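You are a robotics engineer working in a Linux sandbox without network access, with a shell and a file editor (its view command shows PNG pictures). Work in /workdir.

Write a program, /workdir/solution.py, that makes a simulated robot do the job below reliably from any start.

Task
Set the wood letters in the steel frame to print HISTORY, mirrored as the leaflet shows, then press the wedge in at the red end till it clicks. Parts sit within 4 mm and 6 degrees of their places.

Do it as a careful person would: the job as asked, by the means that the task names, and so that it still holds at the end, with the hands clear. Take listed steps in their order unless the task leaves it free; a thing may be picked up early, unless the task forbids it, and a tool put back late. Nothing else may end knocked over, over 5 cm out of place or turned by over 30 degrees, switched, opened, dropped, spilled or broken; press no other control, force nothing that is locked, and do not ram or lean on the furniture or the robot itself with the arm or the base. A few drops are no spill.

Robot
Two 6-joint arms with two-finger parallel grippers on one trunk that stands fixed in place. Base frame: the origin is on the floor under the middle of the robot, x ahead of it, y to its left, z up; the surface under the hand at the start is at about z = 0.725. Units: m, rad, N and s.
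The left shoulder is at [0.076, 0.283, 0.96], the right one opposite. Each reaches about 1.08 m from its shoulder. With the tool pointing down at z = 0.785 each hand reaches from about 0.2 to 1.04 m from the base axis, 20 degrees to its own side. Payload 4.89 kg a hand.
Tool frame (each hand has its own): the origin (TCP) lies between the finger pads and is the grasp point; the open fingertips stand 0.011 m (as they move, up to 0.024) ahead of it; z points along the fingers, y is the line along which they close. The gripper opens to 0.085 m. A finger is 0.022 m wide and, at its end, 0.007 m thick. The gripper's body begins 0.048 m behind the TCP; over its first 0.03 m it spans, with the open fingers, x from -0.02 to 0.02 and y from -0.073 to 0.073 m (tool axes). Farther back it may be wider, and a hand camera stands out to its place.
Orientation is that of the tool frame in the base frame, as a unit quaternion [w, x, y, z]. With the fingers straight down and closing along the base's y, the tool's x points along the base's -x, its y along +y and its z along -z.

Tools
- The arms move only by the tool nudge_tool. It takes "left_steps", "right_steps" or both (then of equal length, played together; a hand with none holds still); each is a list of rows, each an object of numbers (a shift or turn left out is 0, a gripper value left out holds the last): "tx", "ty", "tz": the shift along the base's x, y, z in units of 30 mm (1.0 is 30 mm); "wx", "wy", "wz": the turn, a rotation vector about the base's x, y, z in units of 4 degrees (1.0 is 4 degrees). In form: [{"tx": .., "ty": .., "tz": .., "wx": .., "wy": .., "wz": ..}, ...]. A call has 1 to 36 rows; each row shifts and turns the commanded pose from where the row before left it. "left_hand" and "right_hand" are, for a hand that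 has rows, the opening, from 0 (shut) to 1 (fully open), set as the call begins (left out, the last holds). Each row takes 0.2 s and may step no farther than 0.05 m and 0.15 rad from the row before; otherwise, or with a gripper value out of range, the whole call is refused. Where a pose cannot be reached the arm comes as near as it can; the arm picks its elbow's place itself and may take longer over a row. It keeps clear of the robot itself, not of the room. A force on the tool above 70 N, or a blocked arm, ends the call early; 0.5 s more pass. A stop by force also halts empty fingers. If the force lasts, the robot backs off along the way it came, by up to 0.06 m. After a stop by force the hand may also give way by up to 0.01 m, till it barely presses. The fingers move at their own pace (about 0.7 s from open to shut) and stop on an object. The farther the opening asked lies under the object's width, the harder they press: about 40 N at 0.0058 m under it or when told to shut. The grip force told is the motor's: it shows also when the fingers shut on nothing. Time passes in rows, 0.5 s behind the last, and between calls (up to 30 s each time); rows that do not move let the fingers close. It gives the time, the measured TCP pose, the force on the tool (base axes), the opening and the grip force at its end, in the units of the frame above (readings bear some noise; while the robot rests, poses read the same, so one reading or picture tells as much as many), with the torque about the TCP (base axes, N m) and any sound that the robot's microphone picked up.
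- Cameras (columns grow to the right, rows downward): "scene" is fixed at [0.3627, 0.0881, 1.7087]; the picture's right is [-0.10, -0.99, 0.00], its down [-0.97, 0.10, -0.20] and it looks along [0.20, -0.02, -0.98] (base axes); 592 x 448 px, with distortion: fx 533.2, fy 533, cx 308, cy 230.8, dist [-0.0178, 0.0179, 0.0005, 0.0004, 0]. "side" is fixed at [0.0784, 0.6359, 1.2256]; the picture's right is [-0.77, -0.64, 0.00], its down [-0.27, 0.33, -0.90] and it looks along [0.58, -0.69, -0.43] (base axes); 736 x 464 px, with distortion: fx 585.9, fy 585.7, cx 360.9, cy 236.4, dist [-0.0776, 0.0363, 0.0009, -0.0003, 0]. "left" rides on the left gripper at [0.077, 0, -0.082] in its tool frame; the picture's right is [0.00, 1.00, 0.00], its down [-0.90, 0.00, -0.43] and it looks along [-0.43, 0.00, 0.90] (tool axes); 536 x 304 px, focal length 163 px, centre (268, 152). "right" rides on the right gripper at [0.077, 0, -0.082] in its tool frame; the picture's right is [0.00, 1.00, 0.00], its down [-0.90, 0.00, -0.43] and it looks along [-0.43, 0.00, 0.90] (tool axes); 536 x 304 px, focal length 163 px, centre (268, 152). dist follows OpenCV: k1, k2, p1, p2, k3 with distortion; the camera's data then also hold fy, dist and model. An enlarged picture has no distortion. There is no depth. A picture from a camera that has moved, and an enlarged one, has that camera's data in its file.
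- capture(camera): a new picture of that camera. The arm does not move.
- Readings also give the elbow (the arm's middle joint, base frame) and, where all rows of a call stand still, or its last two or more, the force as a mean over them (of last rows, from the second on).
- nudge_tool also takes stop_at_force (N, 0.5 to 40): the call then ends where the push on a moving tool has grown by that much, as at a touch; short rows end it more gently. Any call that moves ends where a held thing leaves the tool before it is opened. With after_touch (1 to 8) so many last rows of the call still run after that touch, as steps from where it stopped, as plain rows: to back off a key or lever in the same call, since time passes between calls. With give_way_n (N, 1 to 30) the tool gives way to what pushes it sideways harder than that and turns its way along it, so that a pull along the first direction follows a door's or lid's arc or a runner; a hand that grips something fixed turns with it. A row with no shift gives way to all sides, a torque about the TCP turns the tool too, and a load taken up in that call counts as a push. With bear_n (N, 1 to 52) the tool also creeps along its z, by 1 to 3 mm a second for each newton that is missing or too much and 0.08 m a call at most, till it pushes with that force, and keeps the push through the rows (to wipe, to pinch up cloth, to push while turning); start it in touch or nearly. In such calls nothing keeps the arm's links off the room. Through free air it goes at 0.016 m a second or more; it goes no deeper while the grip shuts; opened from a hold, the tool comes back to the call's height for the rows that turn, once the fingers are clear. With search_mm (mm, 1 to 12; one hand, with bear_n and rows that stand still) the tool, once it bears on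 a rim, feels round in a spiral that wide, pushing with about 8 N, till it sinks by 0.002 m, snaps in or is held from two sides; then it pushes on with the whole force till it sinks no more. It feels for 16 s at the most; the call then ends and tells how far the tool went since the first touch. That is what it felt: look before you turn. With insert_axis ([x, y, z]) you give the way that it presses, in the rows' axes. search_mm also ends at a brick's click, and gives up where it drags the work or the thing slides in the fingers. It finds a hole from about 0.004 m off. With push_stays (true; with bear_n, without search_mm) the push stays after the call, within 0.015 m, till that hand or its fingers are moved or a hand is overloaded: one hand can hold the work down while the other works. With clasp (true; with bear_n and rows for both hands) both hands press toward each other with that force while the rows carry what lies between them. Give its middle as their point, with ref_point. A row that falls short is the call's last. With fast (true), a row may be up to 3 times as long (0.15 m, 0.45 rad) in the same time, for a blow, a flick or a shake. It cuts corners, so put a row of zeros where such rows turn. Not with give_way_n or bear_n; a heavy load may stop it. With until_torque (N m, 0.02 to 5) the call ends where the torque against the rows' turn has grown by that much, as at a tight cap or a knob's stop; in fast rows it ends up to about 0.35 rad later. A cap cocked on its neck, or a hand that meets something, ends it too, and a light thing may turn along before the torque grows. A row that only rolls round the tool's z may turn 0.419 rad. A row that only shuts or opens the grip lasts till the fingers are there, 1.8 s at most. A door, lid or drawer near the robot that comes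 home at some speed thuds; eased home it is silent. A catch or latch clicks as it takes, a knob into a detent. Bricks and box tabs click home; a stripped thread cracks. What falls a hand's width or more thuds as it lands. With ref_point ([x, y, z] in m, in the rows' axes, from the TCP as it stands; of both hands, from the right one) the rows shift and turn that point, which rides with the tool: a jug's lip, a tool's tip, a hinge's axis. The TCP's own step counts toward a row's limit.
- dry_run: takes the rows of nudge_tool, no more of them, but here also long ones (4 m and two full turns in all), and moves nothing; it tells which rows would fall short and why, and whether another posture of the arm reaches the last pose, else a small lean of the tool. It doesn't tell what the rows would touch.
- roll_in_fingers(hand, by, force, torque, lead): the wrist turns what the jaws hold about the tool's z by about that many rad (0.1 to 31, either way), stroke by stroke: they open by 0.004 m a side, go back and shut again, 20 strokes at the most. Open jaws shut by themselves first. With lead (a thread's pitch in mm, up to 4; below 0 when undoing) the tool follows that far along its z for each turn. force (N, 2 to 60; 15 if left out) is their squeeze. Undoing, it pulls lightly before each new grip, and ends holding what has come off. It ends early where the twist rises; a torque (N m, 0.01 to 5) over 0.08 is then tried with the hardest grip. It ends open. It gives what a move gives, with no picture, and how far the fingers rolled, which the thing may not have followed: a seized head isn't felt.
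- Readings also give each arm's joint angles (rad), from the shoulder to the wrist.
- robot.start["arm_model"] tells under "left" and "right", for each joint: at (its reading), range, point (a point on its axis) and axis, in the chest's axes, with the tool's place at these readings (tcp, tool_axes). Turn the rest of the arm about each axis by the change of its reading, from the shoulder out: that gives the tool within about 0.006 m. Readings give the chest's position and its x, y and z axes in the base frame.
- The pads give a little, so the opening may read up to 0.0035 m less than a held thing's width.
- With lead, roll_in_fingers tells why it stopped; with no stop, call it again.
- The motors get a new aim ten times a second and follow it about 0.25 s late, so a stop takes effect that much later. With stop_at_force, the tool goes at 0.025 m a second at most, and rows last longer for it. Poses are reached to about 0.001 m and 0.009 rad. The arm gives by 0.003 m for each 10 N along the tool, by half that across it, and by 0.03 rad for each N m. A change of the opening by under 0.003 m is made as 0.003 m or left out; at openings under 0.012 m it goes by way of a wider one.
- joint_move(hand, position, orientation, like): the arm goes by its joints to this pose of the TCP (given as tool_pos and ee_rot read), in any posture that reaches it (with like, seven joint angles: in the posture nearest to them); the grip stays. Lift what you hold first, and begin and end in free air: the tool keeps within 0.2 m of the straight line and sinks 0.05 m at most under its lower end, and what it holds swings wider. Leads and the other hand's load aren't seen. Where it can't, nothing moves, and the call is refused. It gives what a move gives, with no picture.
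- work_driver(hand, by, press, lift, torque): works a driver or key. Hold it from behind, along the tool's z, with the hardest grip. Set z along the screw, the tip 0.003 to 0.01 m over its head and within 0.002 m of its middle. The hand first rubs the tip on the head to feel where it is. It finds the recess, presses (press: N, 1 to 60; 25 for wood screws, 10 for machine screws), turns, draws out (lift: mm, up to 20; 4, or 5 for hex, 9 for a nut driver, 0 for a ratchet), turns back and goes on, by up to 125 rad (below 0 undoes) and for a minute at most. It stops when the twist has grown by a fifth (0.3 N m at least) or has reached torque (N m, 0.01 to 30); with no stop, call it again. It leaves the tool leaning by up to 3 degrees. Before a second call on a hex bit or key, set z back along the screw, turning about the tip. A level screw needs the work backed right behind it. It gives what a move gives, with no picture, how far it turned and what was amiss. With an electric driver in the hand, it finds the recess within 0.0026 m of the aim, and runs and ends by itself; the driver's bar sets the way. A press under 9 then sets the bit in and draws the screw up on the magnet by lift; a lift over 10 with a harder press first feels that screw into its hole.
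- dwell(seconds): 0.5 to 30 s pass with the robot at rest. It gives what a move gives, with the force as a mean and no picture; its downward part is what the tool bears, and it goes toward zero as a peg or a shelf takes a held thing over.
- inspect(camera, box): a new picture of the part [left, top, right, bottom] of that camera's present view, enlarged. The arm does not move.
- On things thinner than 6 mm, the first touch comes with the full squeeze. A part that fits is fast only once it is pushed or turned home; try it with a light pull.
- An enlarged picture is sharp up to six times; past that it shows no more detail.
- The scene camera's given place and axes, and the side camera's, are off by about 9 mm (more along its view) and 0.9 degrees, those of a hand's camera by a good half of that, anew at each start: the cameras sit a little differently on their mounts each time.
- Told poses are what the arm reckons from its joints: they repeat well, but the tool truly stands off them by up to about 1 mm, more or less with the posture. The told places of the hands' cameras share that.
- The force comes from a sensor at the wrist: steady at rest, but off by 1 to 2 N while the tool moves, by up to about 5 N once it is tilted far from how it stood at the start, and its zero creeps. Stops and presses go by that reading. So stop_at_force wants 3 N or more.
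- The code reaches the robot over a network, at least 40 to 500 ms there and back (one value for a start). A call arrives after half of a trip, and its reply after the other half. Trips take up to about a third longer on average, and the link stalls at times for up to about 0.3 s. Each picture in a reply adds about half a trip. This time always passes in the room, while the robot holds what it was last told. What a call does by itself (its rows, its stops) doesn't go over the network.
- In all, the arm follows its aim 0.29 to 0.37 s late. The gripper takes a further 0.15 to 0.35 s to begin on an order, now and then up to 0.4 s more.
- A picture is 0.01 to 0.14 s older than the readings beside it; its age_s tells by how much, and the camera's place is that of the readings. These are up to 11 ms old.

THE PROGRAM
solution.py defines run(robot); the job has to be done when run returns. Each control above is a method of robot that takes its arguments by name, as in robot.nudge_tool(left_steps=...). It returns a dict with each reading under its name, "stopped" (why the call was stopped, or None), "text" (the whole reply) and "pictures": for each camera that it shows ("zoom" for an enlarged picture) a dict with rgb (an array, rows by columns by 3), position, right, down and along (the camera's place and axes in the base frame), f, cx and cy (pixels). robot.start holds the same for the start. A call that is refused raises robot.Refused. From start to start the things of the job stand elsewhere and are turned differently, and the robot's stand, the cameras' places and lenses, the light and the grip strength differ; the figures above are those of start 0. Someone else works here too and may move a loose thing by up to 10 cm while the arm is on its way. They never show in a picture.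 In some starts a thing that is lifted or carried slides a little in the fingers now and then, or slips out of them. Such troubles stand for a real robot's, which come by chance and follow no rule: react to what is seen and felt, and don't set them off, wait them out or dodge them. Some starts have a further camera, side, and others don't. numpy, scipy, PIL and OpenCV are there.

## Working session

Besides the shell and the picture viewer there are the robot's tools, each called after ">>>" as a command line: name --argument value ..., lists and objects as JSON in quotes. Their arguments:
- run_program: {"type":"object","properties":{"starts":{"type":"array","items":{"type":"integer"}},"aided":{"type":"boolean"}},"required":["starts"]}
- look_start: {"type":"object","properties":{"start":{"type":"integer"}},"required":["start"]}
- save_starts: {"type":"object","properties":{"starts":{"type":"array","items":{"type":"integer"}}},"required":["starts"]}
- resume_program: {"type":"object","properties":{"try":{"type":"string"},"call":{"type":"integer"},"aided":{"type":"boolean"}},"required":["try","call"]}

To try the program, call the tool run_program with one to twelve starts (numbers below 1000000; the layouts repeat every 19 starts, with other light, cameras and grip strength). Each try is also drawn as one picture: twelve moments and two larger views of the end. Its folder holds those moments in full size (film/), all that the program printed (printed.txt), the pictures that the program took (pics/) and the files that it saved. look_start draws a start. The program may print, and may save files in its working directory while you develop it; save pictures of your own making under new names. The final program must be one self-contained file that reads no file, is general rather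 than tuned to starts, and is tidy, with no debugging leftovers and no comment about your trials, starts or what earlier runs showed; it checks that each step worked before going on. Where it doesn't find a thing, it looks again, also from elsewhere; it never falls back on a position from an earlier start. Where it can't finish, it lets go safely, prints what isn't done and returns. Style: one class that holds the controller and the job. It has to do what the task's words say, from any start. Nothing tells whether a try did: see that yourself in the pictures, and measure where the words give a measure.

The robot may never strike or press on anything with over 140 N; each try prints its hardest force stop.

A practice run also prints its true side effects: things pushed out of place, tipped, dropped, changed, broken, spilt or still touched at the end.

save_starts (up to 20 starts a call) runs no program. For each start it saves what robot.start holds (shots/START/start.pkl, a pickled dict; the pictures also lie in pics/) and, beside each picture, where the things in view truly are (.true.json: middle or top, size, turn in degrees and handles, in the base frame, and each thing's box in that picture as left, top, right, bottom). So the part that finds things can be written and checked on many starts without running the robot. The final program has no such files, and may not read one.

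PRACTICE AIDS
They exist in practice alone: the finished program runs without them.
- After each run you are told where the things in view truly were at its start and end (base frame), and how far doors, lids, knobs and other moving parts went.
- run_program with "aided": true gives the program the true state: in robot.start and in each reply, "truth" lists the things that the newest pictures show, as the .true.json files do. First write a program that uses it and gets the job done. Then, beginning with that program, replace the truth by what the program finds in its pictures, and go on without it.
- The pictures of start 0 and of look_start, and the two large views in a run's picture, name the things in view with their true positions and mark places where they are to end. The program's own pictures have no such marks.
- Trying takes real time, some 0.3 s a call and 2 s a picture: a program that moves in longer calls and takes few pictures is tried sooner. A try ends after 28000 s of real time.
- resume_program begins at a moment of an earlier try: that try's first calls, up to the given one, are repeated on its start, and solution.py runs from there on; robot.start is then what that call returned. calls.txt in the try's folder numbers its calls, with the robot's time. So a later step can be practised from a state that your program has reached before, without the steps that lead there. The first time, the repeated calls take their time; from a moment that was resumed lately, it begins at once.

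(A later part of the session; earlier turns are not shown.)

```bash
cd /workdir; cat p2b_find.py p2c_study.py p2d_survey.py
```

```text
    def solve_mount(self, hand, name, sightings):
        """Finds the camera's true place from (view, fitted pose) pairs of one part; returns the misfit."""
        points = self.models[name].points[::4]
        seen = [self.project(view, carry(pose, points)) for view, pose in sightings]
        first = sightings[0][1]

        def misfit(values):
            self.mount[hand] = make_pose(values[:3], turn(values[3:6]))
            placed = carry(shifted(first, values[6:9], values[9:]), points)
            errors = [(self.project(view, placed) - pixels).ravel() * self.pixel_size(view, first[:3, 3])
                      for (view, _), pixels in zip(sightings, seen)]
            return np.concatenate([*errors, values[:3] * 0.1, values[3:6] * 0.06]) / MM

        values = least_squares(misfit, np.zeros(12), x_scale=0.01).x
        return shifted(first, values[6:9], values[9:]), np.sqrt(np.mean(misfit(values) ** 2)) * MM

    # ---------------------------------------------------------------- close looks

    def nearer_hand(self, point):
        """The hand to look with: the one that holds something has to stay in use."""
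        if self.held:
            return self.held.hand
        return min(SIDE, key=lambda hand: self.stretch(hand, point))

    def look_from(self, hand, point, radius, twist=0.0, tilt=0.0, aside=(0, 0)):
        """Looks at the point from above it, or from as near to that as reach and furniture allow."""
        axes = self.wrist(hand, point, -Z)[0] @ turn(twist * Z) @ turn(tilt * Y)
        above = self.raised(make_pose(point - axes @ (*aside, 0.08), axes))
        homeward = np.array([0.45, 0.2 * SIDE[hand], above[2, 3] + 0.05]) - above[:3, 3]
        for share in np.linspace(0, 1, 21):
            pose = shifted(above, share * homeward)
            if self.reaches(hand, pose) and self.clearance(pose, FULL_OPENING, []) > AMPLE_ROOM:
                break
        self.travel(hand, pose, opening=None if self.held else FULL_OPENING)
        return self.look(hand, point, radius)

    def search_near(self, name, views, guess, limit=14 * MM):
        """Looks for an upright letter close to the guess, also turned the way in which it is easily mistaken."""
        yaws = grid((0, np.pi / 2 if name in REVERSIBLE else np.pi), spread(5 * DEG, 5 * DEG)).sum(1)
        guesses = leaning([guess @ make_pose(axes=turn(yaw * Z)) for yaw in yaws], 14 * DEG)
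        shifts = grid(spread(limit, 1.5 * MM), spread(limit, 1.5 * MM), spread(6 * MM, 6 * MM))
        return self.search(name, views, guesses, shifts, 2 * MM, tries=12)

    def search_widely(self, name, views, point):
        """Looks for a part round the point, lying on any of its faces and perhaps propped up on something."""
        shifts = grid(spread(36 * MM, 3 * MM), spread(36 * MM, 3 * MM), np.arange(-5, 27, 6) * MM)
        shifts = shifts[self.vacant(np.array([*point[:2], BOARD + BODY / 2]) + shifts, name)]
        yaws = np.arange(0, 2 * np.pi, 12 * DEG)
        others = (X, Y, -Z) if name in REVERSIBLE else (X, -X, Y, -Y, -Z)
        groups = [[resting(name, point, up, yaw) for up in ups for yaw in yaws] for ups in ([Z], others)]
        fits = [(None, 0.0)]
        for angle in (0, 18 * DEG, 36 * DEG):
            pose, score = best_fit(fits)
            if len(shifts) and not borne_out(name, pose, score - 0.08):
                fits += [self.search(name, views, leaning(group, angle), shifts, 3 * MM, tries=20, wary=True)
                         for group in groups]
        return best_fit(fits)

    def vacant(self, points, name):
        """Which points could be the middle of this part, given everything else."""
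        gaps = [box_distance(points, solid) for solid in self.solids((name,)) + self.furniture]
        return np.min([np.ones(len(points)), *gaps], axis=0) > 5 * MM

    def upper_side(self, name, view, pose):
        """The colours that a view shows on the upper side of a part."""
        up = axis_up(pose)
        points = carry(pose, (grid(*[spread(0.35, 0.07)] * 3) * (1 - np.abs(up)) + up / 2) * size_of(name))
        return self.sample(view.colour, self.project(view, points[None]))[0]

    def plausible(self, name, views, pose):
        """Whether a part can lie there, and its upper side has the colour and the markings that it should."""
        colours = np.array([self.upper_side(name, view, pose) for view in views])
        red = np.median(colours @ REDNESS) > 0.35
        blank = np.ptp(np.percentile(colours @ OFF_INK, (10, 90), axis=1), axis=0).min() < 0.35
        return (red == (name == WEDGE) and (red or blank or axis_up(pose)[2] > 0) and pose[2, 3] > DESK + 6 * MM
                and self.vacant(pose[None, :3, 3], name)[0])

    def accept(self, name, views, pose, score):
        """Takes a fit for the place of a loose part if the pictures bear it out."""
        if not borne_out(name, pose, score) or not self.plausible(name, views, pose):
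            return False
        self.poses[name], self.sightings[name] = pose, views
        return True

    def study(self, name, guess, thorough=True):
        """Measures a part that may lie about there; tells whether it was found."""
        self.poses.pop(name, None)
        point = guess[:3, 3]
        if name != WEDGE and axis_up(guess)[2] > 0:
            views = [self.look_from(self.nearer_hand(point), point, 36 * MM)]
            if self.accept(name, views, *self.search_near(name, views, guess)) or not thorough:
                return name in self.poses
        return self.identify([name], point)

    def identify(self, names, point):
        """Looks at a place from three sides; tells whether one of these parts lies there, any way up."""
        views = [self.look_from(self.nearer_hand(point), point, 50 * MM, twist * DEG) for twist in (-120, 0, 120)]
        fits = {name: self.search_widely(name, views, point) for name in names}
        name = max(fits, key=lambda name: fits[name][1])
        return self.accept(name, views, *fits[name])

    def study_frame(self, guess):
        """Measures the frame from two sides; tells whether it was found."""
        self.poses.pop(FRAME, None)
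        point = guess[:3, 3]
        hand = self.nearer_hand(point)
        across = wrap(2 * self.twist(hand, make_pose(point, guess[:3, :3] @ pointing_down(90 * DEG)))) / 2
        views = [self.look_from(hand, point, 0.1, across - np.copysign(twist, across)) for twist in (0, 150 * DEG)]
        red_end = make_pose((PATCH[0, 0], 0, 0))
        guesses = [guess @ red_end @ make_pose(axes=turn(yaw * Z)) @ np.linalg.inv(red_end) @ make_pose(axes=turn(dip * Y))
                   for yaw in spread(9 * DEG, 1.5 * DEG) for dip in spread(2.5 * DEG, 2.5 * DEG)]
        shifts = grid(spread(16 * MM, 2 * MM), spread(16 * MM, 2 * MM), (-3 * MM, 0))
        pose, score = self.search(FRAME, views, guesses, shifts, 2.5 * MM, tries=8)
        if borne_out(FRAME, pose, score):
            self.poses[FRAME] = pose
        return FRAME in self.poses

    def calibrate(self, hand, name, guess, tolerance):
        """Finds how the camera truly sits on the hand, from views all round one letter."""
        sightings, pose = [], guess
        for twist, tilt, *aside in ((0, 0, 0, 0), (0, 22, 0, 55), (0, 0, 60, 0), (-85, 0, 0, 0),
                                    (0, -18, 0, -55), (85, 0, 30, 0), (0, 0, 0, 0)):
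            view = self.look_from(hand, pose[:3, 3], 40 * MM, twist * DEG, tilt * DEG, np.array(aside) * MM)
            pose, score = self.search_near(name, [view], pose, 24 * MM)
            if not borne_out(name, pose, score):
                return
            sightings.append((view, pose))
        views = [view for view, _ in sightings]
        pose, misfit = self.solve_mount(hand, name, sightings)
        if misfit < tolerance and self.accept(name, views[-2:], *self.fit(name, views, pose)):
            colours = self.upper_side(name, views[0], pose)
            self.wood_hue[hand] = colours[colours[:, 0] >= np.percentile(colours[:, 0], 90), 1:].mean(0)
            self.calibrated.add(hand)
        else:
            self.mount[hand] = np.eye(4)

    # ---------------------------------------------------------------- searching the desk

    def find_leaflet(self):
        """Finds the sloping plane on which two pictures, taken side by side, look alike."""
        views = []
        for y in (0.10, 0.0):
            self.travel("left", make_pose((0.61, y, 0.98), pointing_down(0, -20 * DEG)))
            views.append(self.snap("left", (0.5, 0.4), 0.4))
        up_slope, across = np.arange(0.01, 0.2, 3 * MM), spread(0.24, 3 * MM)
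        sheet = grid(up_slope, across, [0]).reshape(len(up_slope), -1, 3)

        def likeness(plane):
            pictures = [self.sample(view.colour, self.project(view, carry(plane, sheet))) for view in views]
            first, second = (np.tanh(np.diff(cv2.GaussianBlur(picture, (0, 0), 1), axis=1) / 0.04)
                             for picture in pictures)
            return np.mean(first * second) - 0.25 * np.mean((first - second) ** 2)

        plane = max((make_pose((foot, 0, DESK), turn(yaw * Z) @ turn(-LEAFLET_SLOPE * Y))
                     for foot in np.arange(0.62, 0.9, 3 * MM) for yaw in spread(14 * DEG, 2 * DEG)), key=likeness)
        place, half = box((-0.2, -0.6, -0.4), (0.32, 0.6, 0))
        self.furniture = [(plane @ place, half)]

    def find_tray(self, view):
        """Puts boxes round the blue tray and the paper racks behind it."""
        plan, places, seen = self.plan_view(view, view.colour, DESK, 2 * MM)
        blue = cv2.morphologyEx(np.uint8(seen & (plan[..., 2] - plan[..., 1] > 0.7)), cv2.MORPH_OPEN, np.ones((7, 7)))
        if blue.sum() > 2000:
            labels = cv2.connectedComponents(blue)[1]
            low, high = np.percentile(places[labels == np.bincount(labels[labels > 0]).argmax()], (0.2, 99.8), axis=0)
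            self.furniture[1:] = [box((*low, DESK), (*high, DESK + TRAY_HEIGHT)),
                                  box((high[0], low[1], DESK), (high[0] + 0.3, high[1] + 0.02, DESK + 0.3))]

    def overlook(self, hand, x, y, tilt):
        """A picture of much of the desk, from high above it."""
        self.travel(hand, make_pose((x, y * SIDE[hand], 1.01), pointing_down(0, tilt)),
                    opening=None if self.held else FULL_OPENING)
        return self.snap(hand, (0.5, 0.35), 0.35)

    def take_overviews(self, x, y, tilt):
        hands = [self.held.hand] if self.held else sorted(SIDE, key=self.parked)
        self.overviews = {hand: self.overlook(hand, x, 0 if self.held else y, tilt) for hand in hands}

    def candidates(self, names):
        """Places in the overviews that look like these things from above, as (name, pose), best first."""
        letters = {name: (glyph_outlines(name), -size_of(name)[:2] / 2, size_of(name)[:2] / 2)
                   for name in names if name in WORD}
        half = size_of(WEDGE)[:2] / 2
        reds = {WEDGE: ([rectangle(-half, half)], -half - 9 * MM, half + 9 * MM),
                FRAME: ([rectangle(*STRIPE), rectangle(*PATCH)], (-0.131, -0.04), (-0.065, 0.04))}
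        reds = {name: shape for name, shape in reds.items() if name in names}
        matches = []
        for view in self.overviews.values():
            matches += self.match_patterns(view, view.colour @ -OFF_INK, BOARD + BODY + RELIEF, letters)
            matches += self.match_patterns(view, view.colour @ REDNESS, BOARD + RIM, reds)
        matches.sort(key=lambda match: -match[0])
        return [(name, shifted(pose, (BOARD + (name != FRAME) * BODY / 2 - pose[2, 3]) * Z))
                for score, name, pose in matches if score > 0.6]

    def bare_blocks(self):
        """Places in the overviews that look like a letter that does not show its face, best first."""
        half, matches = np.array([12, 19]) * MM, []
        shape = {"block": ([rectangle(-half, half)], -half - 9 * MM, half + 9 * MM)}
        middle = grid(spread(6 * MM, 2 * MM), spread(8 * MM, 2 * MM), [0])[None]
        for view in self.overviews.values():
            for score, _, pose in self.match_patterns(view, view.colour @ GREEN, BOARD + BODY, shape):
                hue = np.median(self.sample(view.colour, self.project(view, carry(pose, middle)))[0], axis=0)[1:]
                matches.append((score - np.linalg.norm(hue - self.wood_hue[view.hand]), pose[:3, 3] - BODY / 2 * Z))
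        return [point for score, point in sorted(matches, key=lambda match: -match[0]) if score > 0.35]

    def try_bare_blocks(self):
        """Looks closely at the likeliest of those places as long as a letter is missing."""
        tried = []
        for point in self.bare_blocks():
            if (self.missing(WORD) and len(tried) <= len(self.missing(WORD)) and self.vacant(point[None], None)[0]
                    and all(np.linalg.norm(point - other) > 0.025 for other in tried)
                    and not self.identify(self.missing(WORD), point)):
                tried.append(point)

    def try_candidates(self, names):
        """Looks closely at the likeliest places of each of these things until it is found."""
        tried = {name: [] for name in names}
        for name, pose in self.candidates(names):
            point = carry(pose, PATCH[0, 0] * X + RIM * Z) if name == FRAME else pose[:3, 3]
            if (name not in self.poses and self.vacant(point[None], name)[0] and len(tried[name]) < 2
                    and all(np.linalg.norm(point - other) > 0.02 for other in tried[name])):
                tried[name].append(point)
                if name == FRAME:
                    self.study_frame(pose)
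                else:
                    self.study(name, pose, thorough=False)

    def calibrate_hands(self):
        """Calibrates each hand's camera on a wide letter that it reaches with ease; on others if need be."""
        letters = {}
        for name, pose in self.candidates([name for name in WORD if WIDTH[name] > 20 * MM]):
            if self.vacant(pose[None, :3, 3], name)[0]:
                letters.setdefault(name, pose)
        for hand in sorted(SIDE, key=self.parked):
            stretch = {name: self.stretch(hand, pose[:3, 3]) for name, pose in letters.items()}
            within_reach = [name for name in sorted(letters, key=stretch.get) if stretch[name] < ARM_STRETCH - 0.15]
            for name, tolerance in zip(within_reach * 2, (0.28 * MM, 0.36 * MM, 0.45 * MM)):
                if hand not in self.calibrated:
                    self.calibrate(hand, name, letters[name], tolerance)

    def missing(self, names=(FRAME, *PARTS)):
        return [name for name in names if name not in self.poses and name not in self.seated
                and not (self.held and self.held.name == name)]

    def search_desk(self):
        """Finds whatever has no known place, looking from other places as long as something is left."""
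        for attempt, station in enumerate(OVERVIEWS):
            if not self.missing():
                return
            if attempt > 1:
                self.poses = {name: pose for name, pose in self.poses.items() if name == FRAME or self.held}
            self.take_overviews(*station)
            if len(self.calibrated) < len(SIDE):
                self.find_tray(self.overviews["right"])
                self.calibrate_hands()
                if len(self.calibrated) < len(SIDE):
                    continue
                self.find_tray(self.overviews["right"])
            for names in ((FRAME,), WORD, (WEDGE,)):
                self.try_candidates(self.missing(names))
            if self.missing(WORD):
                self.try_bare_blocks()
        if self.missing():
            raise Unfinished(f"could not find: {', '.join(self.missing())}")

    def free_spots(self, name):
        """Looks for bare places with room round them that both hands reach; the nearest to the part come first."""
        start = self.pose_of(name)[:3, 3]
        view = self.overlook(self.nearer_hand(start), *NEAR_OVERVIEW)
        spots = grid(np.arange(0.36, 0.66, 0.02), spread(0.24, 0.03), [BOARD])
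        patches = spots[:, None] + grid(spread(36 * MM, 2 * MM), spread(36 * MM, 2 * MM), [0])
        bareness = self.sample(1 - np.linalg.norm(self.edge_field(view, 1), axis=2), self.project(view, patches)).min(1)
        room = np.min([box_distance(spots, solid) for solid in self.solids() + self.furniture], axis=0)
        spots = [spot for spot in spots[(bareness > 0.65) & (room > 0.055)]
                 if all(self.reaches(hand, make_pose(spot + 0.03 * Z, pointing_down(0))) for hand in SIDE)]
        return sorted(spots, key=lambda spot: np.linalg.norm(spot - start))
```

```bash
cd /workdir; cat p3_move.py; sed -n 1,200p p4_job.py
```

```text
    # ---------------------------------------------------------------- moving the arms

    def tool(self, hand):
        w, x, y, z = self.reading[f"{hand}_ee_rot"]
        return make_pose(self.reading[f"{hand}_tool_pos"], Rotation.from_quat([x, y, z, w]).as_matrix())

    def opening(self, hand):
        return self.reading[f"{hand}_width"]

    def wrist(self, hand, position, ahead):
        """The tool's axes with the last joint at zero, and the first wrist joint's place from the shoulder."""
        pivot, offset = self.shoulder[hand]
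        centre = position - WRIST_TO_TCP * ahead - pivot
        bearing = np.arctan2(centre[1], centre[0]) - np.arcsin(np.clip(offset / np.hypot(*centre[:2]), -1, 1))
        across = turn(bearing * Z) @ Y
        back = np.cross(across, ahead) / np.linalg.norm(np.cross(across, ahead))
        return np.column_stack([back, np.cross(ahead, back), ahead]), centre + WRIST_LINK * back - offset * across

    def stretch(self, hand, position, ahead=-Z):
        return np.linalg.norm(self.wrist(hand, position, ahead)[1])

    def twist(self, hand, pose):
        """The last joint's angle at this pose of the tool."""
        x, y, _ = pose[:3, 0] @ self.wrist(hand, pose[:3, 3], pose[:3, 2])[0]
        return np.arctan2(y, x)

    def reaches(self, hand, pose):
        """Whether the arm gets to the pose and lifts from it, with its wrist well above the desk."""
        joint = self.wrist(hand, pose[:3, 3], pose[:3, 2])[1]
        lift = max(TRAVEL_HEIGHT - pose[2, 3], 0) * Z
        return (0.25 < np.linalg.norm(joint) and np.linalg.norm(joint + lift) < ARM_STRETCH
                and abs(self.twist(hand, pose)) < TWIST_LIMIT and joint[2] + self.shoulder[hand][0][2] > DESK + 0.11)

    def way(self, hand, start, goal, step):
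        """Poses along the straight line, with the wrist turning the way round that its range allows."""
        lean, twists = swing(start[:3, 2], goal[:3, 2]), (self.twist(hand, start), self.twist(hand, goal))
        count = int(np.linalg.norm(goal[:3, 3] - start[:3, 3]) / step) + 1
        while True:
            poses = [start]
            for share in np.arange(1, count + 1) / count:
                position = start[:3, 3] + share * (goal[:3, 3] - start[:3, 3])
                axes = self.wrist(hand, position, turn(share * lean) @ start[:3, 2])[0]
                poses.append(make_pose(position, axes @ turn(np.interp(share, (0, 1), twists) * Z)))
            widest = max(np.linalg.norm(turn_between(*pair)) for pair in zip(poses, poses[1:]))
            if widest < 0.145:
                return poses[1:]
            count = int(count * min(widest / 0.145, 2)) + 1

    def move(self, hand, *goals, opening=None, step=0.04, **options):
        """Takes the tool through the goals; tells whether it got there without being stopped."""
        poses = [self.aim[hand]]
        for goal in goals:
            poses += self.way(hand, poses[-1], goal, step)
        rows = [dict(zip(("tx", "ty", "tz", "wx", "wy", "wz"),
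                         np.r_[(end[:3, 3] - start[:3, 3]) / ROW_SHIFT, turn_between(start, end) / ROW_TURN].tolist()))
                for start, end in zip(poses, poses[1:])]
        if opening is not None:
            options[f"{hand}_hand"] = float(np.clip(opening / FULL_OPENING, 0, 1))
        for first in range(0, len(rows), ROWS_PER_CALL):
            self.reading = self.robot.nudge_tool(**{f"{hand}_steps": rows[first:first + ROWS_PER_CALL]}, **options)
            if all(name in self.seated for name in WORD) and re.search(r"heard:.*(snap|click)", self.reading["text"]):
                self.clicked = True
            if self.reading["stopped"]:
                break

        # The commanded pose is not told: it is reckoned from the rows and drawn toward the measured one.
        tool, stop = self.tool(hand), self.reading["stopped"] or ""
        miss = tool[:3, 3] - poses[-1][:3, 3]
        arrived = not stop and np.linalg.norm(miss) < 4 * MM
        self.moves_reckoned[hand] = min(self.moves_reckoned[hand] + 1, 4) if arrived else 0
        share = 1 / max(self.moves_reckoned[hand], 1)
        self.aim[hand] = shifted(poses[-1], share * miss, share * turn_between(poses[-1], tool))

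        held = self.held
        if held and held.hand == hand and (self.opening(hand) < held.width - 6 * MM or "left the tool" in stop):
            self.unchecked, self.held = (held.name, resting(held.name, tool[:3, 3], Z, heading(tool @ held.grip))), None
            raise Setback(f"{held.name} slipped out of the fingers")
        return arrived

    def set_fingers(self, hand, opening):
        self.move(hand, self.aim[hand], opening=opening)

    def raised(self, pose):
        return shifted(pose, max(TRAVEL_HEIGHT - pose[2, 3], 0) * Z)

    def travel(self, hand, goal, opening=None):
        """Goes over everything on the desk to a pose in free air, after sending the other hand aside."""
        if goal[1, 3] * SIDE[hand] < PARKING[1]:
            self.park(*(other for other in SIDE if other != hand))
        for _ in range(2):
            stations = [self.aim[hand], self.raised(self.aim[hand]), self.raised(goal)]
            stations = [pose for before, pose in zip(stations, stations[1:])
                        if not np.allclose(pose, before, atol=2 * MM) and not np.allclose(pose, goal, atol=2 * MM)]
            if self.move(hand, *stations, goal, opening=opening):
                return
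            if self.reading["stopped"]:
                break
        raise Setback(f"the {hand} arm did not get where it had to go")

    def parked(self, hand):
        return np.linalg.norm(self.aim[hand][:3, 3] - PARKING * (1, SIDE[hand], 1)) < 0.01

    def park(self, hand):
        if not self.parked(hand):
            self.travel(hand, make_pose(PARKING * (1, SIDE[hand], 1), pointing_down(0)))

    def clearance(self, pose, opening, obstacles, floor=BOARD - 2 * MM):
        """The least gap between the hand at this pose and the obstacles, the furniture or the floor."""
        points = carry(pose, hand_points(round(opening, 3)))
        return min([points[:, 2].min() - floor] + [box_distance(points, solid).min() for solid in obstacles]
                   + [box_distance(points, solid).min() - 5 * MM for solid in self.furniture])

    # ---------------------------------------------------------------- choosing grasps

    def effort(self, hand, tool):
        return self.stretch(hand, tool[:3, 3], tool[:3, 2]) + 0.03 * abs(self.twist(hand, tool))

    def rank(self, name, options, needed):
        """Plans for the (hand, grasp) pairs that reach the part and leave the fingers room, best first."""
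        obstacles, plans = self.solids((name,)) + self.bumps, []
        for hand, grasp in options:
            tool = self.poses[name] @ grasp.tool
            if not self.reaches(hand, tool):
                continue
            shut = self.clearance(tool, grasp.width, obstacles)
            room, margin = max((min(self.clearance(tool, grasp.width + 2 * margin, obstacles), shut, margin), margin)
                               for margin in (7 * MM, 5 * MM, 3 * MM))
            if room >= needed:
                merit = min(room, AMPLE_ROOM) - 2 * MM * self.effort(hand, tool) - grasp.drawback
                plans.append(SimpleNamespace(**vars(grasp), hand=hand, opening=grasp.width + 2 * margin, merit=merit))
        return sorted(plans, key=lambda plan: -plan.merit)

    def seat(self, name, gap=0.0):
        """Where the part belongs, in the frame's axes, with a gap left to what it is set against.

        A letter is set against the one before it. The wedge locks only against the wall at the red end.
        """
        index = PARTS.index(name)
        start = min([SLOT[0]] + [self.seated[other][0, 3] - WIDTH[other] / 2
                                 for other in PARTS[:index] if other in self.seated])
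        end = max([-SLOT[0]] + [self.seated[other][0, 3] + WIDTH[other] / 2
                                for other in PARTS[index + 1:] if other in self.seated])
        offset = min(gap, (start - end - WIDTH[name]) / 2) + WIDTH[name] / 2
        return make_pose((end + offset if name == WEDGE else start - offset, 0, FLOOR + BODY / 2))

    def plan_setting(self, name, needed):
        """The best way to take an upright part by its ends and bring it to its seat."""
        if axis_up(self.poses[name])[2] < 1:
            return None
        # The pads keep toward the red end, so that they do not rub on the neighbour.
        aside = min((WIDTH[name] - PAD_WIDTH) / 2 - 2 * MM, 0)
        options = []
        for hand, closing, yaw, higher in product(SIDE, (Y, -Y), (0, np.pi) if name in REVERSIBLE else (0,), (0, 2 * MM)):
            grasp = make_grasp(name, Z, closing, np.array([aside, 0, TIP_OVER_FOOT + higher - BODY / 2]), drawback=higher)
            tool = self.poses[FRAME] @ self.seat(name) @ grasp.tool
            if (all(self.reaches(hand, shifted(tool, side * tool[:3, 0], side * 3 * Z)) for side in (-0.05, 0.05))
                    and abs(self.twist(hand, tool)) < TWIST_LIMIT - 0.15
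                    and self.clearance(tool, LENGTH + 7 * MM, []) > AMPLE_ROOM):
                grasp.tool = make_pose(axes=turn(yaw * Z)) @ grasp.tool
                options.append((hand, grasp))
        return next(iter(self.rank(name, options, needed)), None)

    def choose_resting(self, name, hand, grip, width, up, spots):
        """A pose on a free spot, with this axis up, in which the hand can leave the part."""
        obstacles, inverse_grip = self.solids((name,)), np.linalg.inv(grip)
        poses = [resting(name, spot, up, yaw) for spot in spots[:16] for yaw in np.arange(12) * 30 * DEG]
        for pose in sorted(poses, key=lambda pose: abs(self.twist(hand, pose @ inverse_grip))
                           + 5 * np.linalg.norm(pose[:3, 3] - spots[0])):
            tool = pose @ inverse_grip
            if (self.reaches(hand, tool) and self.clearance(tool, width, [], BOARD) > 1.5 * MM
                    and self.clearance(tool, width + 12 * MM, obstacles, 0) > 10 * MM):
                return pose
        return None

    def plan_laying(self, name, grasps, new_up, needed, spots):
        """The best way to take a part by one of the grasps and lay it on one of the spots with this axis up."""
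        for plan in self.rank(name, product(SIDE, grasps), needed):
            plan.goal = self.choose_resting(name, plan.hand, plan.grip, plan.width, new_up, spots)
            if plan.goal is not None:
                return plan
        return None

    def plan_turning(self, name, needed, spots):
        """A quarter turn that brings the part's face up, or nearer to that."""
        up = axis_up(self.poses[name])
        if up[2] > 0:
            return None
        new_up = X if up[2] else Z
        axis, half = np.cross(new_up, up), size_of(name) / 2
        grasps = [make_grasp(name, up, sign * axis, up * (np.abs(up) @ half - depth)
                             + new_up * (np.abs(new_up) @ half - new_depth), -sign * lean * DEG,
                             drawback=0.4 * (20 * MM - depth - new_depth))
                  for sign, lean, depth, new_depth in product((1, -1), (22, 30), (9 * MM, 7 * MM, 5 * MM), (7 * MM, 5 * MM))]
        return self.plan_laying(name, grasps, new_up, needed, spots)

    def plan_shifting(self, name, needed, spots):
        """A move to a free spot, with the part the same way up."""
        up, half = axis_up(self.poses[name]), size_of(name) / 2
        grasps = [make_grasp(name, up, closing, up * (np.abs(up) @ half - depth) + np.cross(up, closing) * aside, lean,
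                             drawback=0.1 * abs(aside) + 2 * MM * abs(lean) + 8 * MM - depth + abs(closing[2]) * MM)
                  for closing in (X, -X, Y, -Y, Z, -Z) if not closing @ up for depth in (8 * MM, 6 * MM)
                  for aside, lean in ((0, 0), (8 * MM, 0), (-8 * MM, 0), (0, 20 * DEG), (0, -20 * DEG))]
        return self.plan_laying(name, grasps, up, needed, spots)

    # ---------------------------------------------------------------- handling the parts

    def hovering(self, tool):
        """The pose from which the tool comes straight in along its fingers."""
        return shifted(tool, -tool[:3, 2] * np.clip((TRAVEL_HEIGHT - tool[2, 3]) / -tool[2, 2], 0.03, 0.07))

    def pick(self, name, plan):
        hand, known = plan.hand, self.poses[name]
        self.travel(hand, self.hovering(known @ plan.tool), opening=plan.opening)
        view = self.look(hand, known[:3, 3], 32 * MM)
        pose, score = self.fit(name, [view], known)
        if not borne_out(name, pose, score, expected=True) or np.linalg.norm(pose[:2, 3] - known[:2, 3]) > 3.5 * MM:
            self.study(name, known, thorough=False)
            raise Setback(f"{name} is no longer where it was seen")
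        self.poses[name] = self.fit(name, [*self.sightings[name], view], known)[0]

        tool = self.poses[name] @ plan.tool
        arrived = self.move(hand, self.hovering(tool), tool, step=5 * MM, stop_at_force=8)
        fingertips = [(self.tool(hand) @ pose, half) for pose, half in hand_solids(plan.opening)[:2]]
        if arrived:
            self.set_fingers(hand, 0)
            if abs(self.opening(hand) - plan.width + 1.5 * MM) < 4 * MM:
                self.held = SimpleNamespace(name=name, hand=hand, width=plan.width, grip=plan.grip)
                self.bumps = []
                del self.poses[name]
                self.move(hand, self.raised(tool), step=15 * MM)
                return
            self.set_fingers(hand, plan.opening)
        self.move(hand, self.hovering(tool), step=15 * MM)
        if self.study(name, known) and np.linalg.norm(self.poses[name][:3, 3] - known[:3, 3]) < 3 * MM:
            self.bumps += fingertips
        raise Setback(f"the fingers did not get hold of {name}")

    def measure_grip(self, view):
        """Finds how the part lies between the pads; tells whether it was seen there."""
        held, tool = self.held, self.tool(self.held.hand)
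        guesses = [shifted(tool @ held.grip, rotation=angle * tool[:3, 1]) for angle in spread(30 * DEG, 6 * DEG)]
        shifts = grid(spread(9 * MM, 1.5 * MM), [0], spread(9 * MM, 1.5 * MM)) @ tool[:3, :3].T
        pose, score = self.search(held.name, [view], guesses, shifts, 2 * MM, freedom=BETWEEN_PADS, axes=tool[:3, :3])
        if seen := borne_out(held.name, pose, score, expected=True):
            held.grip = np.linalg.inv(tool) @ pose
        return seen

    def release(self, extra):
        """Opens the fingers a little and draws them off; returns the pose in which the part was left."""
        held, pose = self.held, self.pose_of(self.held.name)
        self.held = None
        self.set_fingers(held.hand, held.width + extra)
        self.move(held.hand, self.hovering(self.aim[held.hand]), step=15 * MM)
        return pose

    def lay_down(self, goal=None):
        """Sets the held part down by feel, at the goal or else on any free spot; returns where it was left."""
        held = self.held
        if goal is None:
            last, up = self.aim[held.hand], axis_up(self.pose_of(held.name))
            goal = self.choose_resting(held.name, held.hand, held.grip, held.width, up, self.free_spots(held.name))
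        tool = last if goal is None else goal @ np.linalg.inv(held.grip)
        self.travel(held.hand, shifted(tool, 20 * MM * Z))
        drop = (tool @ held.grip)[2, 3] - DESK
        self.move(held.hand, shifted(tool, -drop * Z), step=2.5 * MM, stop_at_force=4)
        return self.release(12 * MM)

    def insert(self):
        """Lowers the held part into the slot, a little way off its neighbour, and slides it up to it."""
        name, hand = self.held.name, self.held.hand
        before = PARTS[max(PARTS.index(name) - 1, 0)]
        for gap in np.array([2, 2.5, 3, 3, 4, 4]) * MM:
            # The camera has to see the held part, the rails and the neighbour all at once.
            frame, seat = self.poses[FRAME], self.seat(name)
            tool = self.raised(frame @ seat @ np.linalg.inv(self.held.grip))
            neighbour = carry(frame, seat[:3, 3] + (WIDTH[name] / 2 + 12 * MM) * X)
            sideways = tool[:3, 0] * (1, 1, 0)
            tool = shifted(tool, sideways * ((neighbour - tool[:3, 3]) @ sideways - 30 * MM))
            if not self.reaches(hand, tool):
                break
            self.travel(hand, tool)
            view = self.look(hand, carry(tool, np.array([0.015, 0, 0.025])), 54 * MM)
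            if not self.measure_grip(view):
                break
            in_place = self.follow_frame(view)
            if not (self.check_seat(before, view) if before in self.seated else in_place):
                self.doubt_frame = True
                raise Setback("the frame or the letters in it are not where they were")

            frame, inverse_grip = self.poses[FRAME], np.linalg.inv(self.held.grip)
            entry, home = (frame @ self.seat(name, clear) @ inverse_grip for clear in (gap, -MM))
            normal = frame[:3, 2]
            if entry[:3, 2] @ -normal < np.cos(20 * DEG):
                break
            self.move(hand, shifted(entry, 32 * MM * normal), step=20 * MM)
            self.move(hand, shifted(entry, 1.2 * MM * normal), step=4 * MM, stop_at_force=14)
            height = (self.tool(hand)[:3, 3] - entry[:3, 3]) @ normal
            if height < 4 * MM:
                self.move(hand, shifted(home, max(height, MM) * normal), step=MM, stop_at_force=8)
                return self.release(7 * MM)
        return None

    def follow_frame(self, view):
        """Corrects the frame's place from a view; tells whether it is still about where it was."""
        frame = self.poses[FRAME]
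        stripe = self.project(view, carry(frame, np.r_[STRIPE.mean(0), RIM]))
        shows_end = not self.seated or np.all((stripe > 0) & (stripe < view.size))
        pose, score = self.fit(FRAME, [view], frame, freedom=SAME_LEVEL if shows_end else SIDEWAYS_ONLY,
                               axes=frame[:3, :3])
        if seen := borne_out(FRAME, pose, score, expected=True):
            self.poses[FRAME] = pose
        return seen
```

```bash
cd /workdir; sed -n 200,400p p4_job.py; cat p5_run.py dev.py fault.py fault2.py build.sh
```

```text
        return seen

    def note_if_seated(self, name, pose):
        """Counts a part as set if it stands in the slot, the right way round and up to its neighbour."""
        seat, found = self.seat(name), np.linalg.inv(self.poses[FRAME]) @ pose
        angle = min(np.linalg.norm(turn_between(shifted(seat, rotation=yaw * Z), found))
                    for yaw in ((0, np.pi) if name in REVERSIBLE else (0,)))
        along, across, height = found[:3, 3] - seat[:3, 3]
        slack, play = ((6, 4, 8), 10) if name == WEDGE else ((3.5, 2.5, 3), 5)
        if np.any(np.array([abs(along), abs(across), height]) > np.array(slack) * MM) or angle > play * DEG:
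            return False
        self.poses.pop(name, None)
        self.seated[name] = seat if name == WEDGE else make_pose((found[0, 3], *seat[1:3, 3]))
        return True

    def check_seat(self, name, view):
        """Tells whether the view shows the part in its seat, and notes it as set if so."""
        seat = self.poses[FRAME] @ self.seat(name)
        shifts = grid(spread(6 * MM, 1.5 * MM), [0], np.arange(-1.5, 4, 1.5) * MM) @ seat[:3, :3].T
        freedom = SAME_TILT if name == WEDGE else ANY_WAY       # too little of the wedge shows to tell its tilt
        pose, score = self.search(name, [view], [seat], shifts, 2 * MM, freedom=freedom)

        # One view tells the distance only roughly, so the seat's height helps out.
        sight = pose[:3, 3] - self.camera(view)[:3, 3]
        pose = shifted(pose, sight / sight[2] * np.clip(seat[2, 3] - pose[2, 3], -2 * MM, 4 * MM))
        return borne_out(name, pose, score, expected=True) and self.note_if_seated(name, pose)

    def set_part(self, name, plan):
        self.pick(name, plan)
        left_at = self.insert()
        if left_at is None:
            self.study(name, self.lay_down())
            raise Setback(f"{name} did not go into the slot")
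        view = self.look(plan.hand, left_at[:3, 3], 55 * MM)
        if not self.check_seat(name, view):
            self.unchecked, self.doubt_frame = (name, left_at), True
            raise Setback(f"{name} is not seen in its place")

    def check_line(self):
        """Looks over the set parts; those that are not in their places count as loose again."""
        names = [name for name in PARTS if name in self.seated]
        for group in (names[first:first + 3] for first in range(0, len(names), 3)):
            middle = np.mean([self.pose_of(name)[:3, 3] for name in group], axis=0)
            hand = self.nearer_hand(self.poses[FRAME][:3, 3])
            twist = self.twist(hand, make_pose(middle, self.poses[FRAME][:3, :3] @ pointing_down(90 * DEG)))
            view = self.look_from(hand, middle, 45 * MM, wrap(2 * twist) / 2)
            if not self.follow_frame(view):
                self.doubt_frame = True
                raise Setback("the frame is not where it was")
            for name in group:
                if not self.check_seat(name, view):
                    self.unchecked = (name, self.pose_of(name))
                    del self.seated[name]
                    raise Setback(f"{name} is not seen in its place")

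    def bear_down(self, hand):
        """Presses harder and harder till the wedge clicks; failing that, drags it to the red end and tries again."""
        redward = -self.poses[FRAME][:3, 0]
        for drag in (0.5 * MM, 5 * MM):
            self.move(hand, *[self.aim[hand]] * 8, bear_n=5)
            self.move(hand, shifted(self.aim[hand], drag * redward), step=0.4 * MM, bear_n=5)
            for force in (12, 20, 28, 36, 44, 52):
                if self.clicked or self.reading["stopped"]:
                    return
                # The arm bends under the push, which would shove the wedge sideways.
                side_load = np.array(self.reading[f"{hand}_ft_force"]) * (1, 1, 0)
                goal = shifted(self.aim[hand], SIDE_GIVE * (side_load + 0.12 * force * redward))
                self.move(hand, *[goal] * 8, bear_n=force)

    def press_wedge(self):
        """Sets the shut fingers on the wedge and presses it in."""
        pushes = [make_grasp(WEDGE, Z, closing, BODY / 2 * Z).tool for closing in (X, -X)]
        options = [(hand, push) for hand, push in product(SIDE, pushes)
                   if self.reaches(hand, self.pose_of(WEDGE) @ push)
                   and self.clearance(self.pose_of(WEDGE) @ push, 0, []) > AMPLE_ROOM]
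        if not options:
            raise Unfinished("neither hand gets at the wedge")
        hand, push = min(options, key=lambda option: self.effort(option[0], self.pose_of(WEDGE) @ option[1]))
        self.travel(hand, self.raised(self.pose_of(WEDGE) @ push), opening=0)
        if not self.follow_frame(self.look(hand, self.pose_of(WEDGE)[:3, 3], 50 * MM)):
            self.doubt_frame = True
            raise Setback("the frame is not where it was")

        tool = self.pose_of(WEDGE) @ push
        self.move(hand, shifted(tool, 15 * MM * Z), shifted(tool, -5 * MM * Z), step=3 * MM, stop_at_force=4)
        if -4 * MM < self.tool(hand)[2, 3] - tool[2, 3] < 9 * MM:
            self.bear_down(hand)
        self.move(hand, shifted(self.aim[hand], 30 * MM * Z), step=2.5 * MM)
        self.travel(hand, self.raised(tool))
        if not self.clicked:
            self.unchecked = (WEDGE, self.pose_of(WEDGE))
            del self.seated[WEDGE]
            raise Setback("the wedge did not click")

    # ---------------------------------------------------------------- the job

    def catch_up(self):
        """Finds again whatever a setback has left in doubt."""
        if self.doubt_frame:
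            if FRAME not in self.poses or not self.study_frame(self.poses[FRAME]):
                self.search_desk()
            self.doubt_frame = False
            self.check_line()
        if self.unchecked:
            name, pose = self.unchecked
            if self.held:
                self.study(self.held.name, self.lay_down())
            self.unchecked = None
            self.study(name, pose)
        self.search_desk()
        if self.held:
            self.study(self.held.name, self.lay_down())
            self.search_desk()

    def advance(self, name):
        """Takes a loose part one step toward its place: into the slot, face up, or out of a tight spot."""
        if self.note_if_seated(name, self.poses[name]):
            return
        if self.clicked:
            raise Unfinished(f"the line is locked, but {name} is not seen in its place")
        neighbours = [other for other in PARTS if other != name and other in self.poses
                      and np.linalg.norm(self.poses[other][:3, 3] - self.poses[name][:3, 3]) < 0.08]
        for needed in (ENOUGH_ROOM, 0.5 * MM):
            if plan := self.plan_setting(name, needed):
                return self.set_part(name, plan)
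            spots = self.free_spots(name)
            for part, make_plan in [(name, self.plan_turning), *product([name, *neighbours], [self.plan_shifting])]:
                if plan := make_plan(part, needed, spots):
                    self.pick(part, plan)
                    self.study(part, self.lay_down(plan.goal))
                    return
        if not self.bumps:
            raise Unfinished(f"there is no way to take hold of {name}")
        self.bumps = []

    def work(self):
        self.find_leaflet()
        for _ in range(MOST_STEPS):
            try:
                self.catch_up()
                loose = [name for name in PARTS if name not in self.seated]
                if loose == [WEDGE]:
                    self.check_line()
                if loose:
                    self.advance(loose[0])
                elif not self.clicked:
                    self.press_wedge()
                else:
                    return self.check_line()
            except Setback as setback:
                print(f"Trying again: {setback}.")
        raise Unfinished("too many attempts have failed")

    def withdraw(self):
        """Sets down what is held and takes both hands away."""
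        for _ in range(3):
            try:
                if self.held:
                    self.lay_down()
                for hand in SIDE:
                    self.park(hand)
                return
            except (Setback, self.robot.Refused) as trouble:
                print(f"Trying again: {trouble}.")

    def run(self):
        try:
            self.work()
            print(f"{WORD} is set and the wedge has clicked home.")
        except (Unfinished, Setback, self.robot.Refused) as trouble:
            undone = [f"{name} is not set" for name in PARTS if name not in self.seated]
            print(f"Stopped: {trouble}. Not done: {', '.join(undone + ['the wedge is not locked'] * (not self.clicked))}.")
        self.withdraw()


def run(robot):
    Typesetter(robot).run()

import pickle, traceback, time, sys
def desc(p):
    return f"{np.round(p[:3,3]*1000,1)} yaw {np.degrees(np.arctan2(p[1,0],p[0,0])):.1f} up {np.round(p[2,:3],3)}"
def tname(n): return {'wedge':'red locking wedge','frame':'steel type frame'}.get(n,'wood letter '+n.lower())
QUIET=False
class Tap:
    def __init__(s,r): s.r=r; s.start=r.start; s.Refused=r.Refused; s.n=0; s.truth={t['name']:t for t in r.start.get('truth',[])}
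    def __getattr__(s,k):
        def f(**a):
            o=getattr(s.r,k)(**a); s.n+=1
            for t in o.get('truth',[]): s.truth[t['name']]=t
            if k=='nudge_tool':
                h='left' if 'left_steps' in a else 'right'
                opt={k:round(v,3) if isinstance(v,float) else v for k,v in a.items() if 'steps' not in k}
                if not QUIET: print(f"  #{s.n} t={o['time']:.0f} {h[0]} x{len(a[h+'_steps'])} {opt} -> {np.round(np.array(o[h+'_tool_pos'])*1000,1).tolist()} F{o[h+'_ft_force']} w{o[h+'_width']*1000:.1f} {(o['stopped'] or '')[:90]}")
                extra=[l for l in o['text'].split('\n') if not l.startswith(('left_','right_','time','chest','truth','stopped')) and 'joints allow' not in l]
                if any(extra): print('     TEXT',' | '.join(extra)[:400])
            return o
        return f
class Dev(Typesetter):
    def __init__(s,r):
        super().__init__(Tap(r)); s.log=[]; s.pics=[]
    def develop(s,hand,picture):
        v=super().develop(hand,picture); v.id=len(s.pics); v.rgb=picture['rgb']
        s.pics.append(dict(picture,hand=hand,tool=(s.tool(hand)[:3,3],s.tool(hand)[:3,:3]),width=s.opening(hand),mount=s.mount[hand].copy(),call=s.robot.n,
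            poses=dict(s.poses),seated=dict(s.seated),held=s.held and dict(vars(s.held))))
        return v
    depth=0
    def note(s,what,name,views,r):
        print(f"    {what} {name} v{[v.id for v in views]} {r[1]:.2f} {desc(r[0])}"); s.log.append((name,[v.id for v in views],r[0],r[1],{h:m.copy() for h,m in s.mount.items()}))
    def fit(s,name,views,*a,**k):
        r=super().fit(name,views,*a,**k)
        if not s.depth: s.note('fit',name,views,r)
        return r
    def search(s,name,views,*a,**k):
        s.depth+=1; t=time.time(); r=super().search(name,views,*a,**k); s.depth-=1
        s.note(f'search({time.time()-t:.1f}s)',name,views,r); return r
    def solve_mount(s,hand,*a):
        r=super().solve_mount(hand,*a); m=s.mount[hand]
        print('    mount',hand,np.round(m[:3,3]*1000,1),np.round(turn_between(np.eye(4),m)/DEG,2),'misfit',round(r[1]*1000,3)); return r
    def measure_grip(s,view):
        g=s.held.grip; r=super().measure_grip(view)
        print('    grip change',np.round((s.held.grip[:3,3]-g[:3,3])*1000,1),np.round(turn_between(g,s.held.grip)/DEG,1)); return r
    def check_seat(s,name,*a):
        seat=s.seat(name); r=super().check_seat(name,*a); f=np.linalg.inv(s.poses[FRAME])@s.log[-1][2]
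        print('    seat',name,r,np.round((f[:3,3]-seat[:3,3])*1000,1),np.round(turn_between(seat,f)/DEG,1)); return r
    def pick(s,name,plan):
        print(f"PICK {name} {plan.hand} merit {plan.merit*1000:.1f} opening {plan.opening*1000:.0f} width {plan.width*1000:.0f}", desc(plan.goal) if hasattr(plan,'goal') else ''); return super().pick(name,plan)
    def find_leaflet(s):
        super().find_leaflet(); print('LEAFLET',desc(s.furniture[0][0]@np.linalg.inv(box((-0.2, -0.6, -0.4), (0.32, 0.6, 0))[0])))
    def find_tray(s,v):
        super().find_tray(v); print('TRAY',[(np.round((p[:2,3]-h[:2])*1000),np.round((p[:2,3]+h[:2])*1000)) for p,h in s.furniture[1:2]])
    def plausible(s,name,views,pose):
        r=super().plausible(name,views,pose)
        if not r and not s.depth: print('    implausible',name)
        return r
    def calibrate(s,hand,*a):
        super().calibrate(hand,*a); print('    wood',s.wood_hue.get(hand))
    def identify(s,names,point):
        print('IDENTIFY',names,np.round(point*1000)); return super().identify(names,point)
    def dump(s):
        for p in s.pics: p['rgb']=np.asarray(p['rgb'],np.uint8)
        pickle.dump((s.pics,s.log,s.furniture),open('dev.pkl','wb'))

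class Tee:
    def __init__(s): s.f=open('log.txt','w'); s.out=sys.stdout; s.buf=''
    def write(s,t):
        s.f.write(t); s.buf+=t
        while '\n' in s.buf:
            l,s.buf=s.buf.split('\n',1)
            if l.startswith(('Trying','Stopped','HISTORY','Trace','  File','SUM')) or 'Error' in l: s.out.write(l+'\n')
    def flush(s): s.f.flush()
def run(robot):
    tee=Tee(); sys.stdout=tee; t=time.process_time(); s=Dev(robot)
    try: s.run()
    except Exception: traceback.print_exc(file=sys.stdout)
    print('SUM cpu',round(time.process_time()-t)); tee.flush(); sys.stdout=tee.out; s.dump()

import zlib
class Faulty(Dev):
    P=0.4
    def __init__(s,r):
        super().__init__(r); s.rng=np.random.default_rng(zlib.crc32(np.asarray(r.start['pictures']['left']['rgb']).tobytes())); s.armed=None; s.drops=0
    def pick(s,name,plan):
        s.armed=None; super().pick(name,plan)
        if s.drops<4 and s.rng.random()<s.P: s.armed=[int(s.rng.choice([0,0,0,1])),s.rng.choice([s.rng.random(),s.rng.uniform(.7,1)])]
    def move(s,hand,*goals,**k):
        if s.held and s.armed and s.held.hand==hand:
            if s.armed[0]==0:
                frac=s.armed[1]; s.armed=None; s.drops+=1
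                w=s.way(hand,s.aim[hand],goals[-1],0.02); mid=w[min(int(frac*len(w)),len(w)-1)]
                super().move(hand,mid); print('SUM DROP',s.held.name,desc(s.pose_of(s.held.name)))
                s.robot.nudge_tool(**{hand+'_steps':[{}]*3,hand+'_hand':0.62}); s.robot.nudge_tool(**{hand+'_steps':[{}]*3,hand+'_hand':0.0})
                return super().move(hand,s.aim[hand])
            s.armed[0]-=1
        return super().move(hand,*goals,**k)
    def accept(s,name,*a):
        r=super().accept(name,*a); t=s.robot.truth.get(tname(name))
        if s.drops and t: print('    accept',name,r,'truth',t['centre'],t['yaw'],t.get('tilt'))
        return r
Dev=Faulty

import zlib
class Faulty(Dev):
    def __init__(s,r):
        super().__init__(r); s.rng=np.random.default_rng(zlib.crc32(np.asarray(r.start['pictures']['left']['rgb']).tobytes()))
        s.plan={n:k for n,k in zip(s.rng.permutation(PARTS)[:3],('before','after','after'))}; s.plan['press']='x'; print('SUM',s.plan); s.depth2=0
    def jolt(s,tag):
        a=s.rng.uniform(0,6.28); d=s.rng.choice([.006,.015,.03,.06]); w=s.rng.uniform(-1,1)*d*4
        print('SUM JOLT',tag,np.round(d*np.cos(a),3),np.round(d*np.sin(a),3),round(w/DEG))
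        s.poses[FRAME]=shifted(s.poses[FRAME],(d*np.cos(a),d*np.sin(a),0),w*Z)
    def insert(s):
        n=s.held.name; k=s.plan.pop(n,None)
        if k=='before': s.jolt(n+k)
        s.pending=k=='after'
        return super().insert()
    pending=False
    def seat(s,name,gap=0.0):
        return super().seat(name,gap)
    def follow_frame(s,view):
        r=super().follow_frame(view)
        if s.pending and s.held.name=='H': s.pending=False; s.jolt('H after')
        return r
    def check_seat(s,name,view):
        r=super().check_seat(name,view)
        if s.pending and s.held: s.pending=False; s.jolt(s.held.name+' after')
        return r
    def press_wedge(s):
        if s.plan.pop('press',None): s.jolt('press')
        return super().press_wedge()
Dev=Faulty
#!/bin/bash
# build.sh [extra files]: concatenates the parts into solution.py
cd /workdir; cat p1_head.py p2_see.py p2b_find.py p2c_study.py p2d_survey.py p3_move.py p4_job.py $(ls p5_run.py 2>/dev/null) "$@" > solution.py; python -m pyflakes solution.py 2>/dev/null; python -c "import solution"
```

```bash
cd /workdir; for s in 41 45 47; do echo == $s; grep -n "SUM\|Trying\|Stopped\|HISTORY" runs/021_start$s/log.txt | head -40; done
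```

```text
== 41
1:SUM {np.str_('R'): 'before', np.str_('I'): 'after', np.str_('T'): 'after', 'press': 'x'}
101:SUM JOLT I after -0.005 -0.03 3
110:Trying again: the frame or the letters in it are not where they were.
118:Trying again: H is not seen in its place.
139:Trying again: the frame or the letters in it are not where they were.
270:SUM JOLT T after -0.047 -0.038 -3
279:Trying again: the frame or the letters in it are not where they were.
351:SUM JOLT Rbefore 0.008 0.029 5
358:Trying again: the frame or the letters in it are not where they were.
366:Trying again: H is not seen in its place.
545:Stopped: could not find: H. Not done: H is not set, R is not set, Y is not set, wedge is not set, the wedge is not locked.
547:SUM cpu 599
== 45
1:SUM {np.str_('S'): 'before', np.str_('O'): 'after', np.str_('Y'): 'after', 'press': 'x'}
127:SUM JOLT Sbefore -0.027 -0.013 1
134:Trying again: the frame or the letters in it are not where they were.
142:Trying again: H is not seen in its place.
349:Trying again: H slipped out of the fingers.
402:Trying again: H did not go into the slot.
453:Trying again: H did not go into the slot.
504:Trying again: H did not go into the slot.
555:Trying again: H did not go into the slot.
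606:Trying again: H did not go into the slot.
657:Trying again: H did not go into the slot.
708:Trying again: H did not go into the slot.
759:Trying again: H did not go into the slot.
798:Trying again: H slipped out of the fingers.
955:Stopped: could not find: H. Not done: H is not set, S is not set, T is not set, O is not set, R is not set, Y is not set, wedge is not set, the wedge is not locked.
957:SUM cpu 627
== 47
1:SUM {np.str_('R'): 'before', np.str_('wedge'): 'after', np.str_('T'): 'after', 'press': 'x'}
158:Trying again: the frame or the letters in it are not where they were.
209:SUM JOLT T after 0.038 -0.047 -10
218:Trying again: the frame or the letters in it are not where they were.
290:SUM JOLT Rbefore -0.014 0.005 0
297:Trying again: the frame or the letters in it are not where they were.
396:SUM JOLT wedge after -0.047 -0.037 9
404:SUM JOLT press -0.008 -0.013 1
408:Trying again: the frame is not where it was.
442:Trying again: wedge is not seen in its place.
580:HISTORY is set and the wedge has clicked home.
582:SUM cpu 159
```

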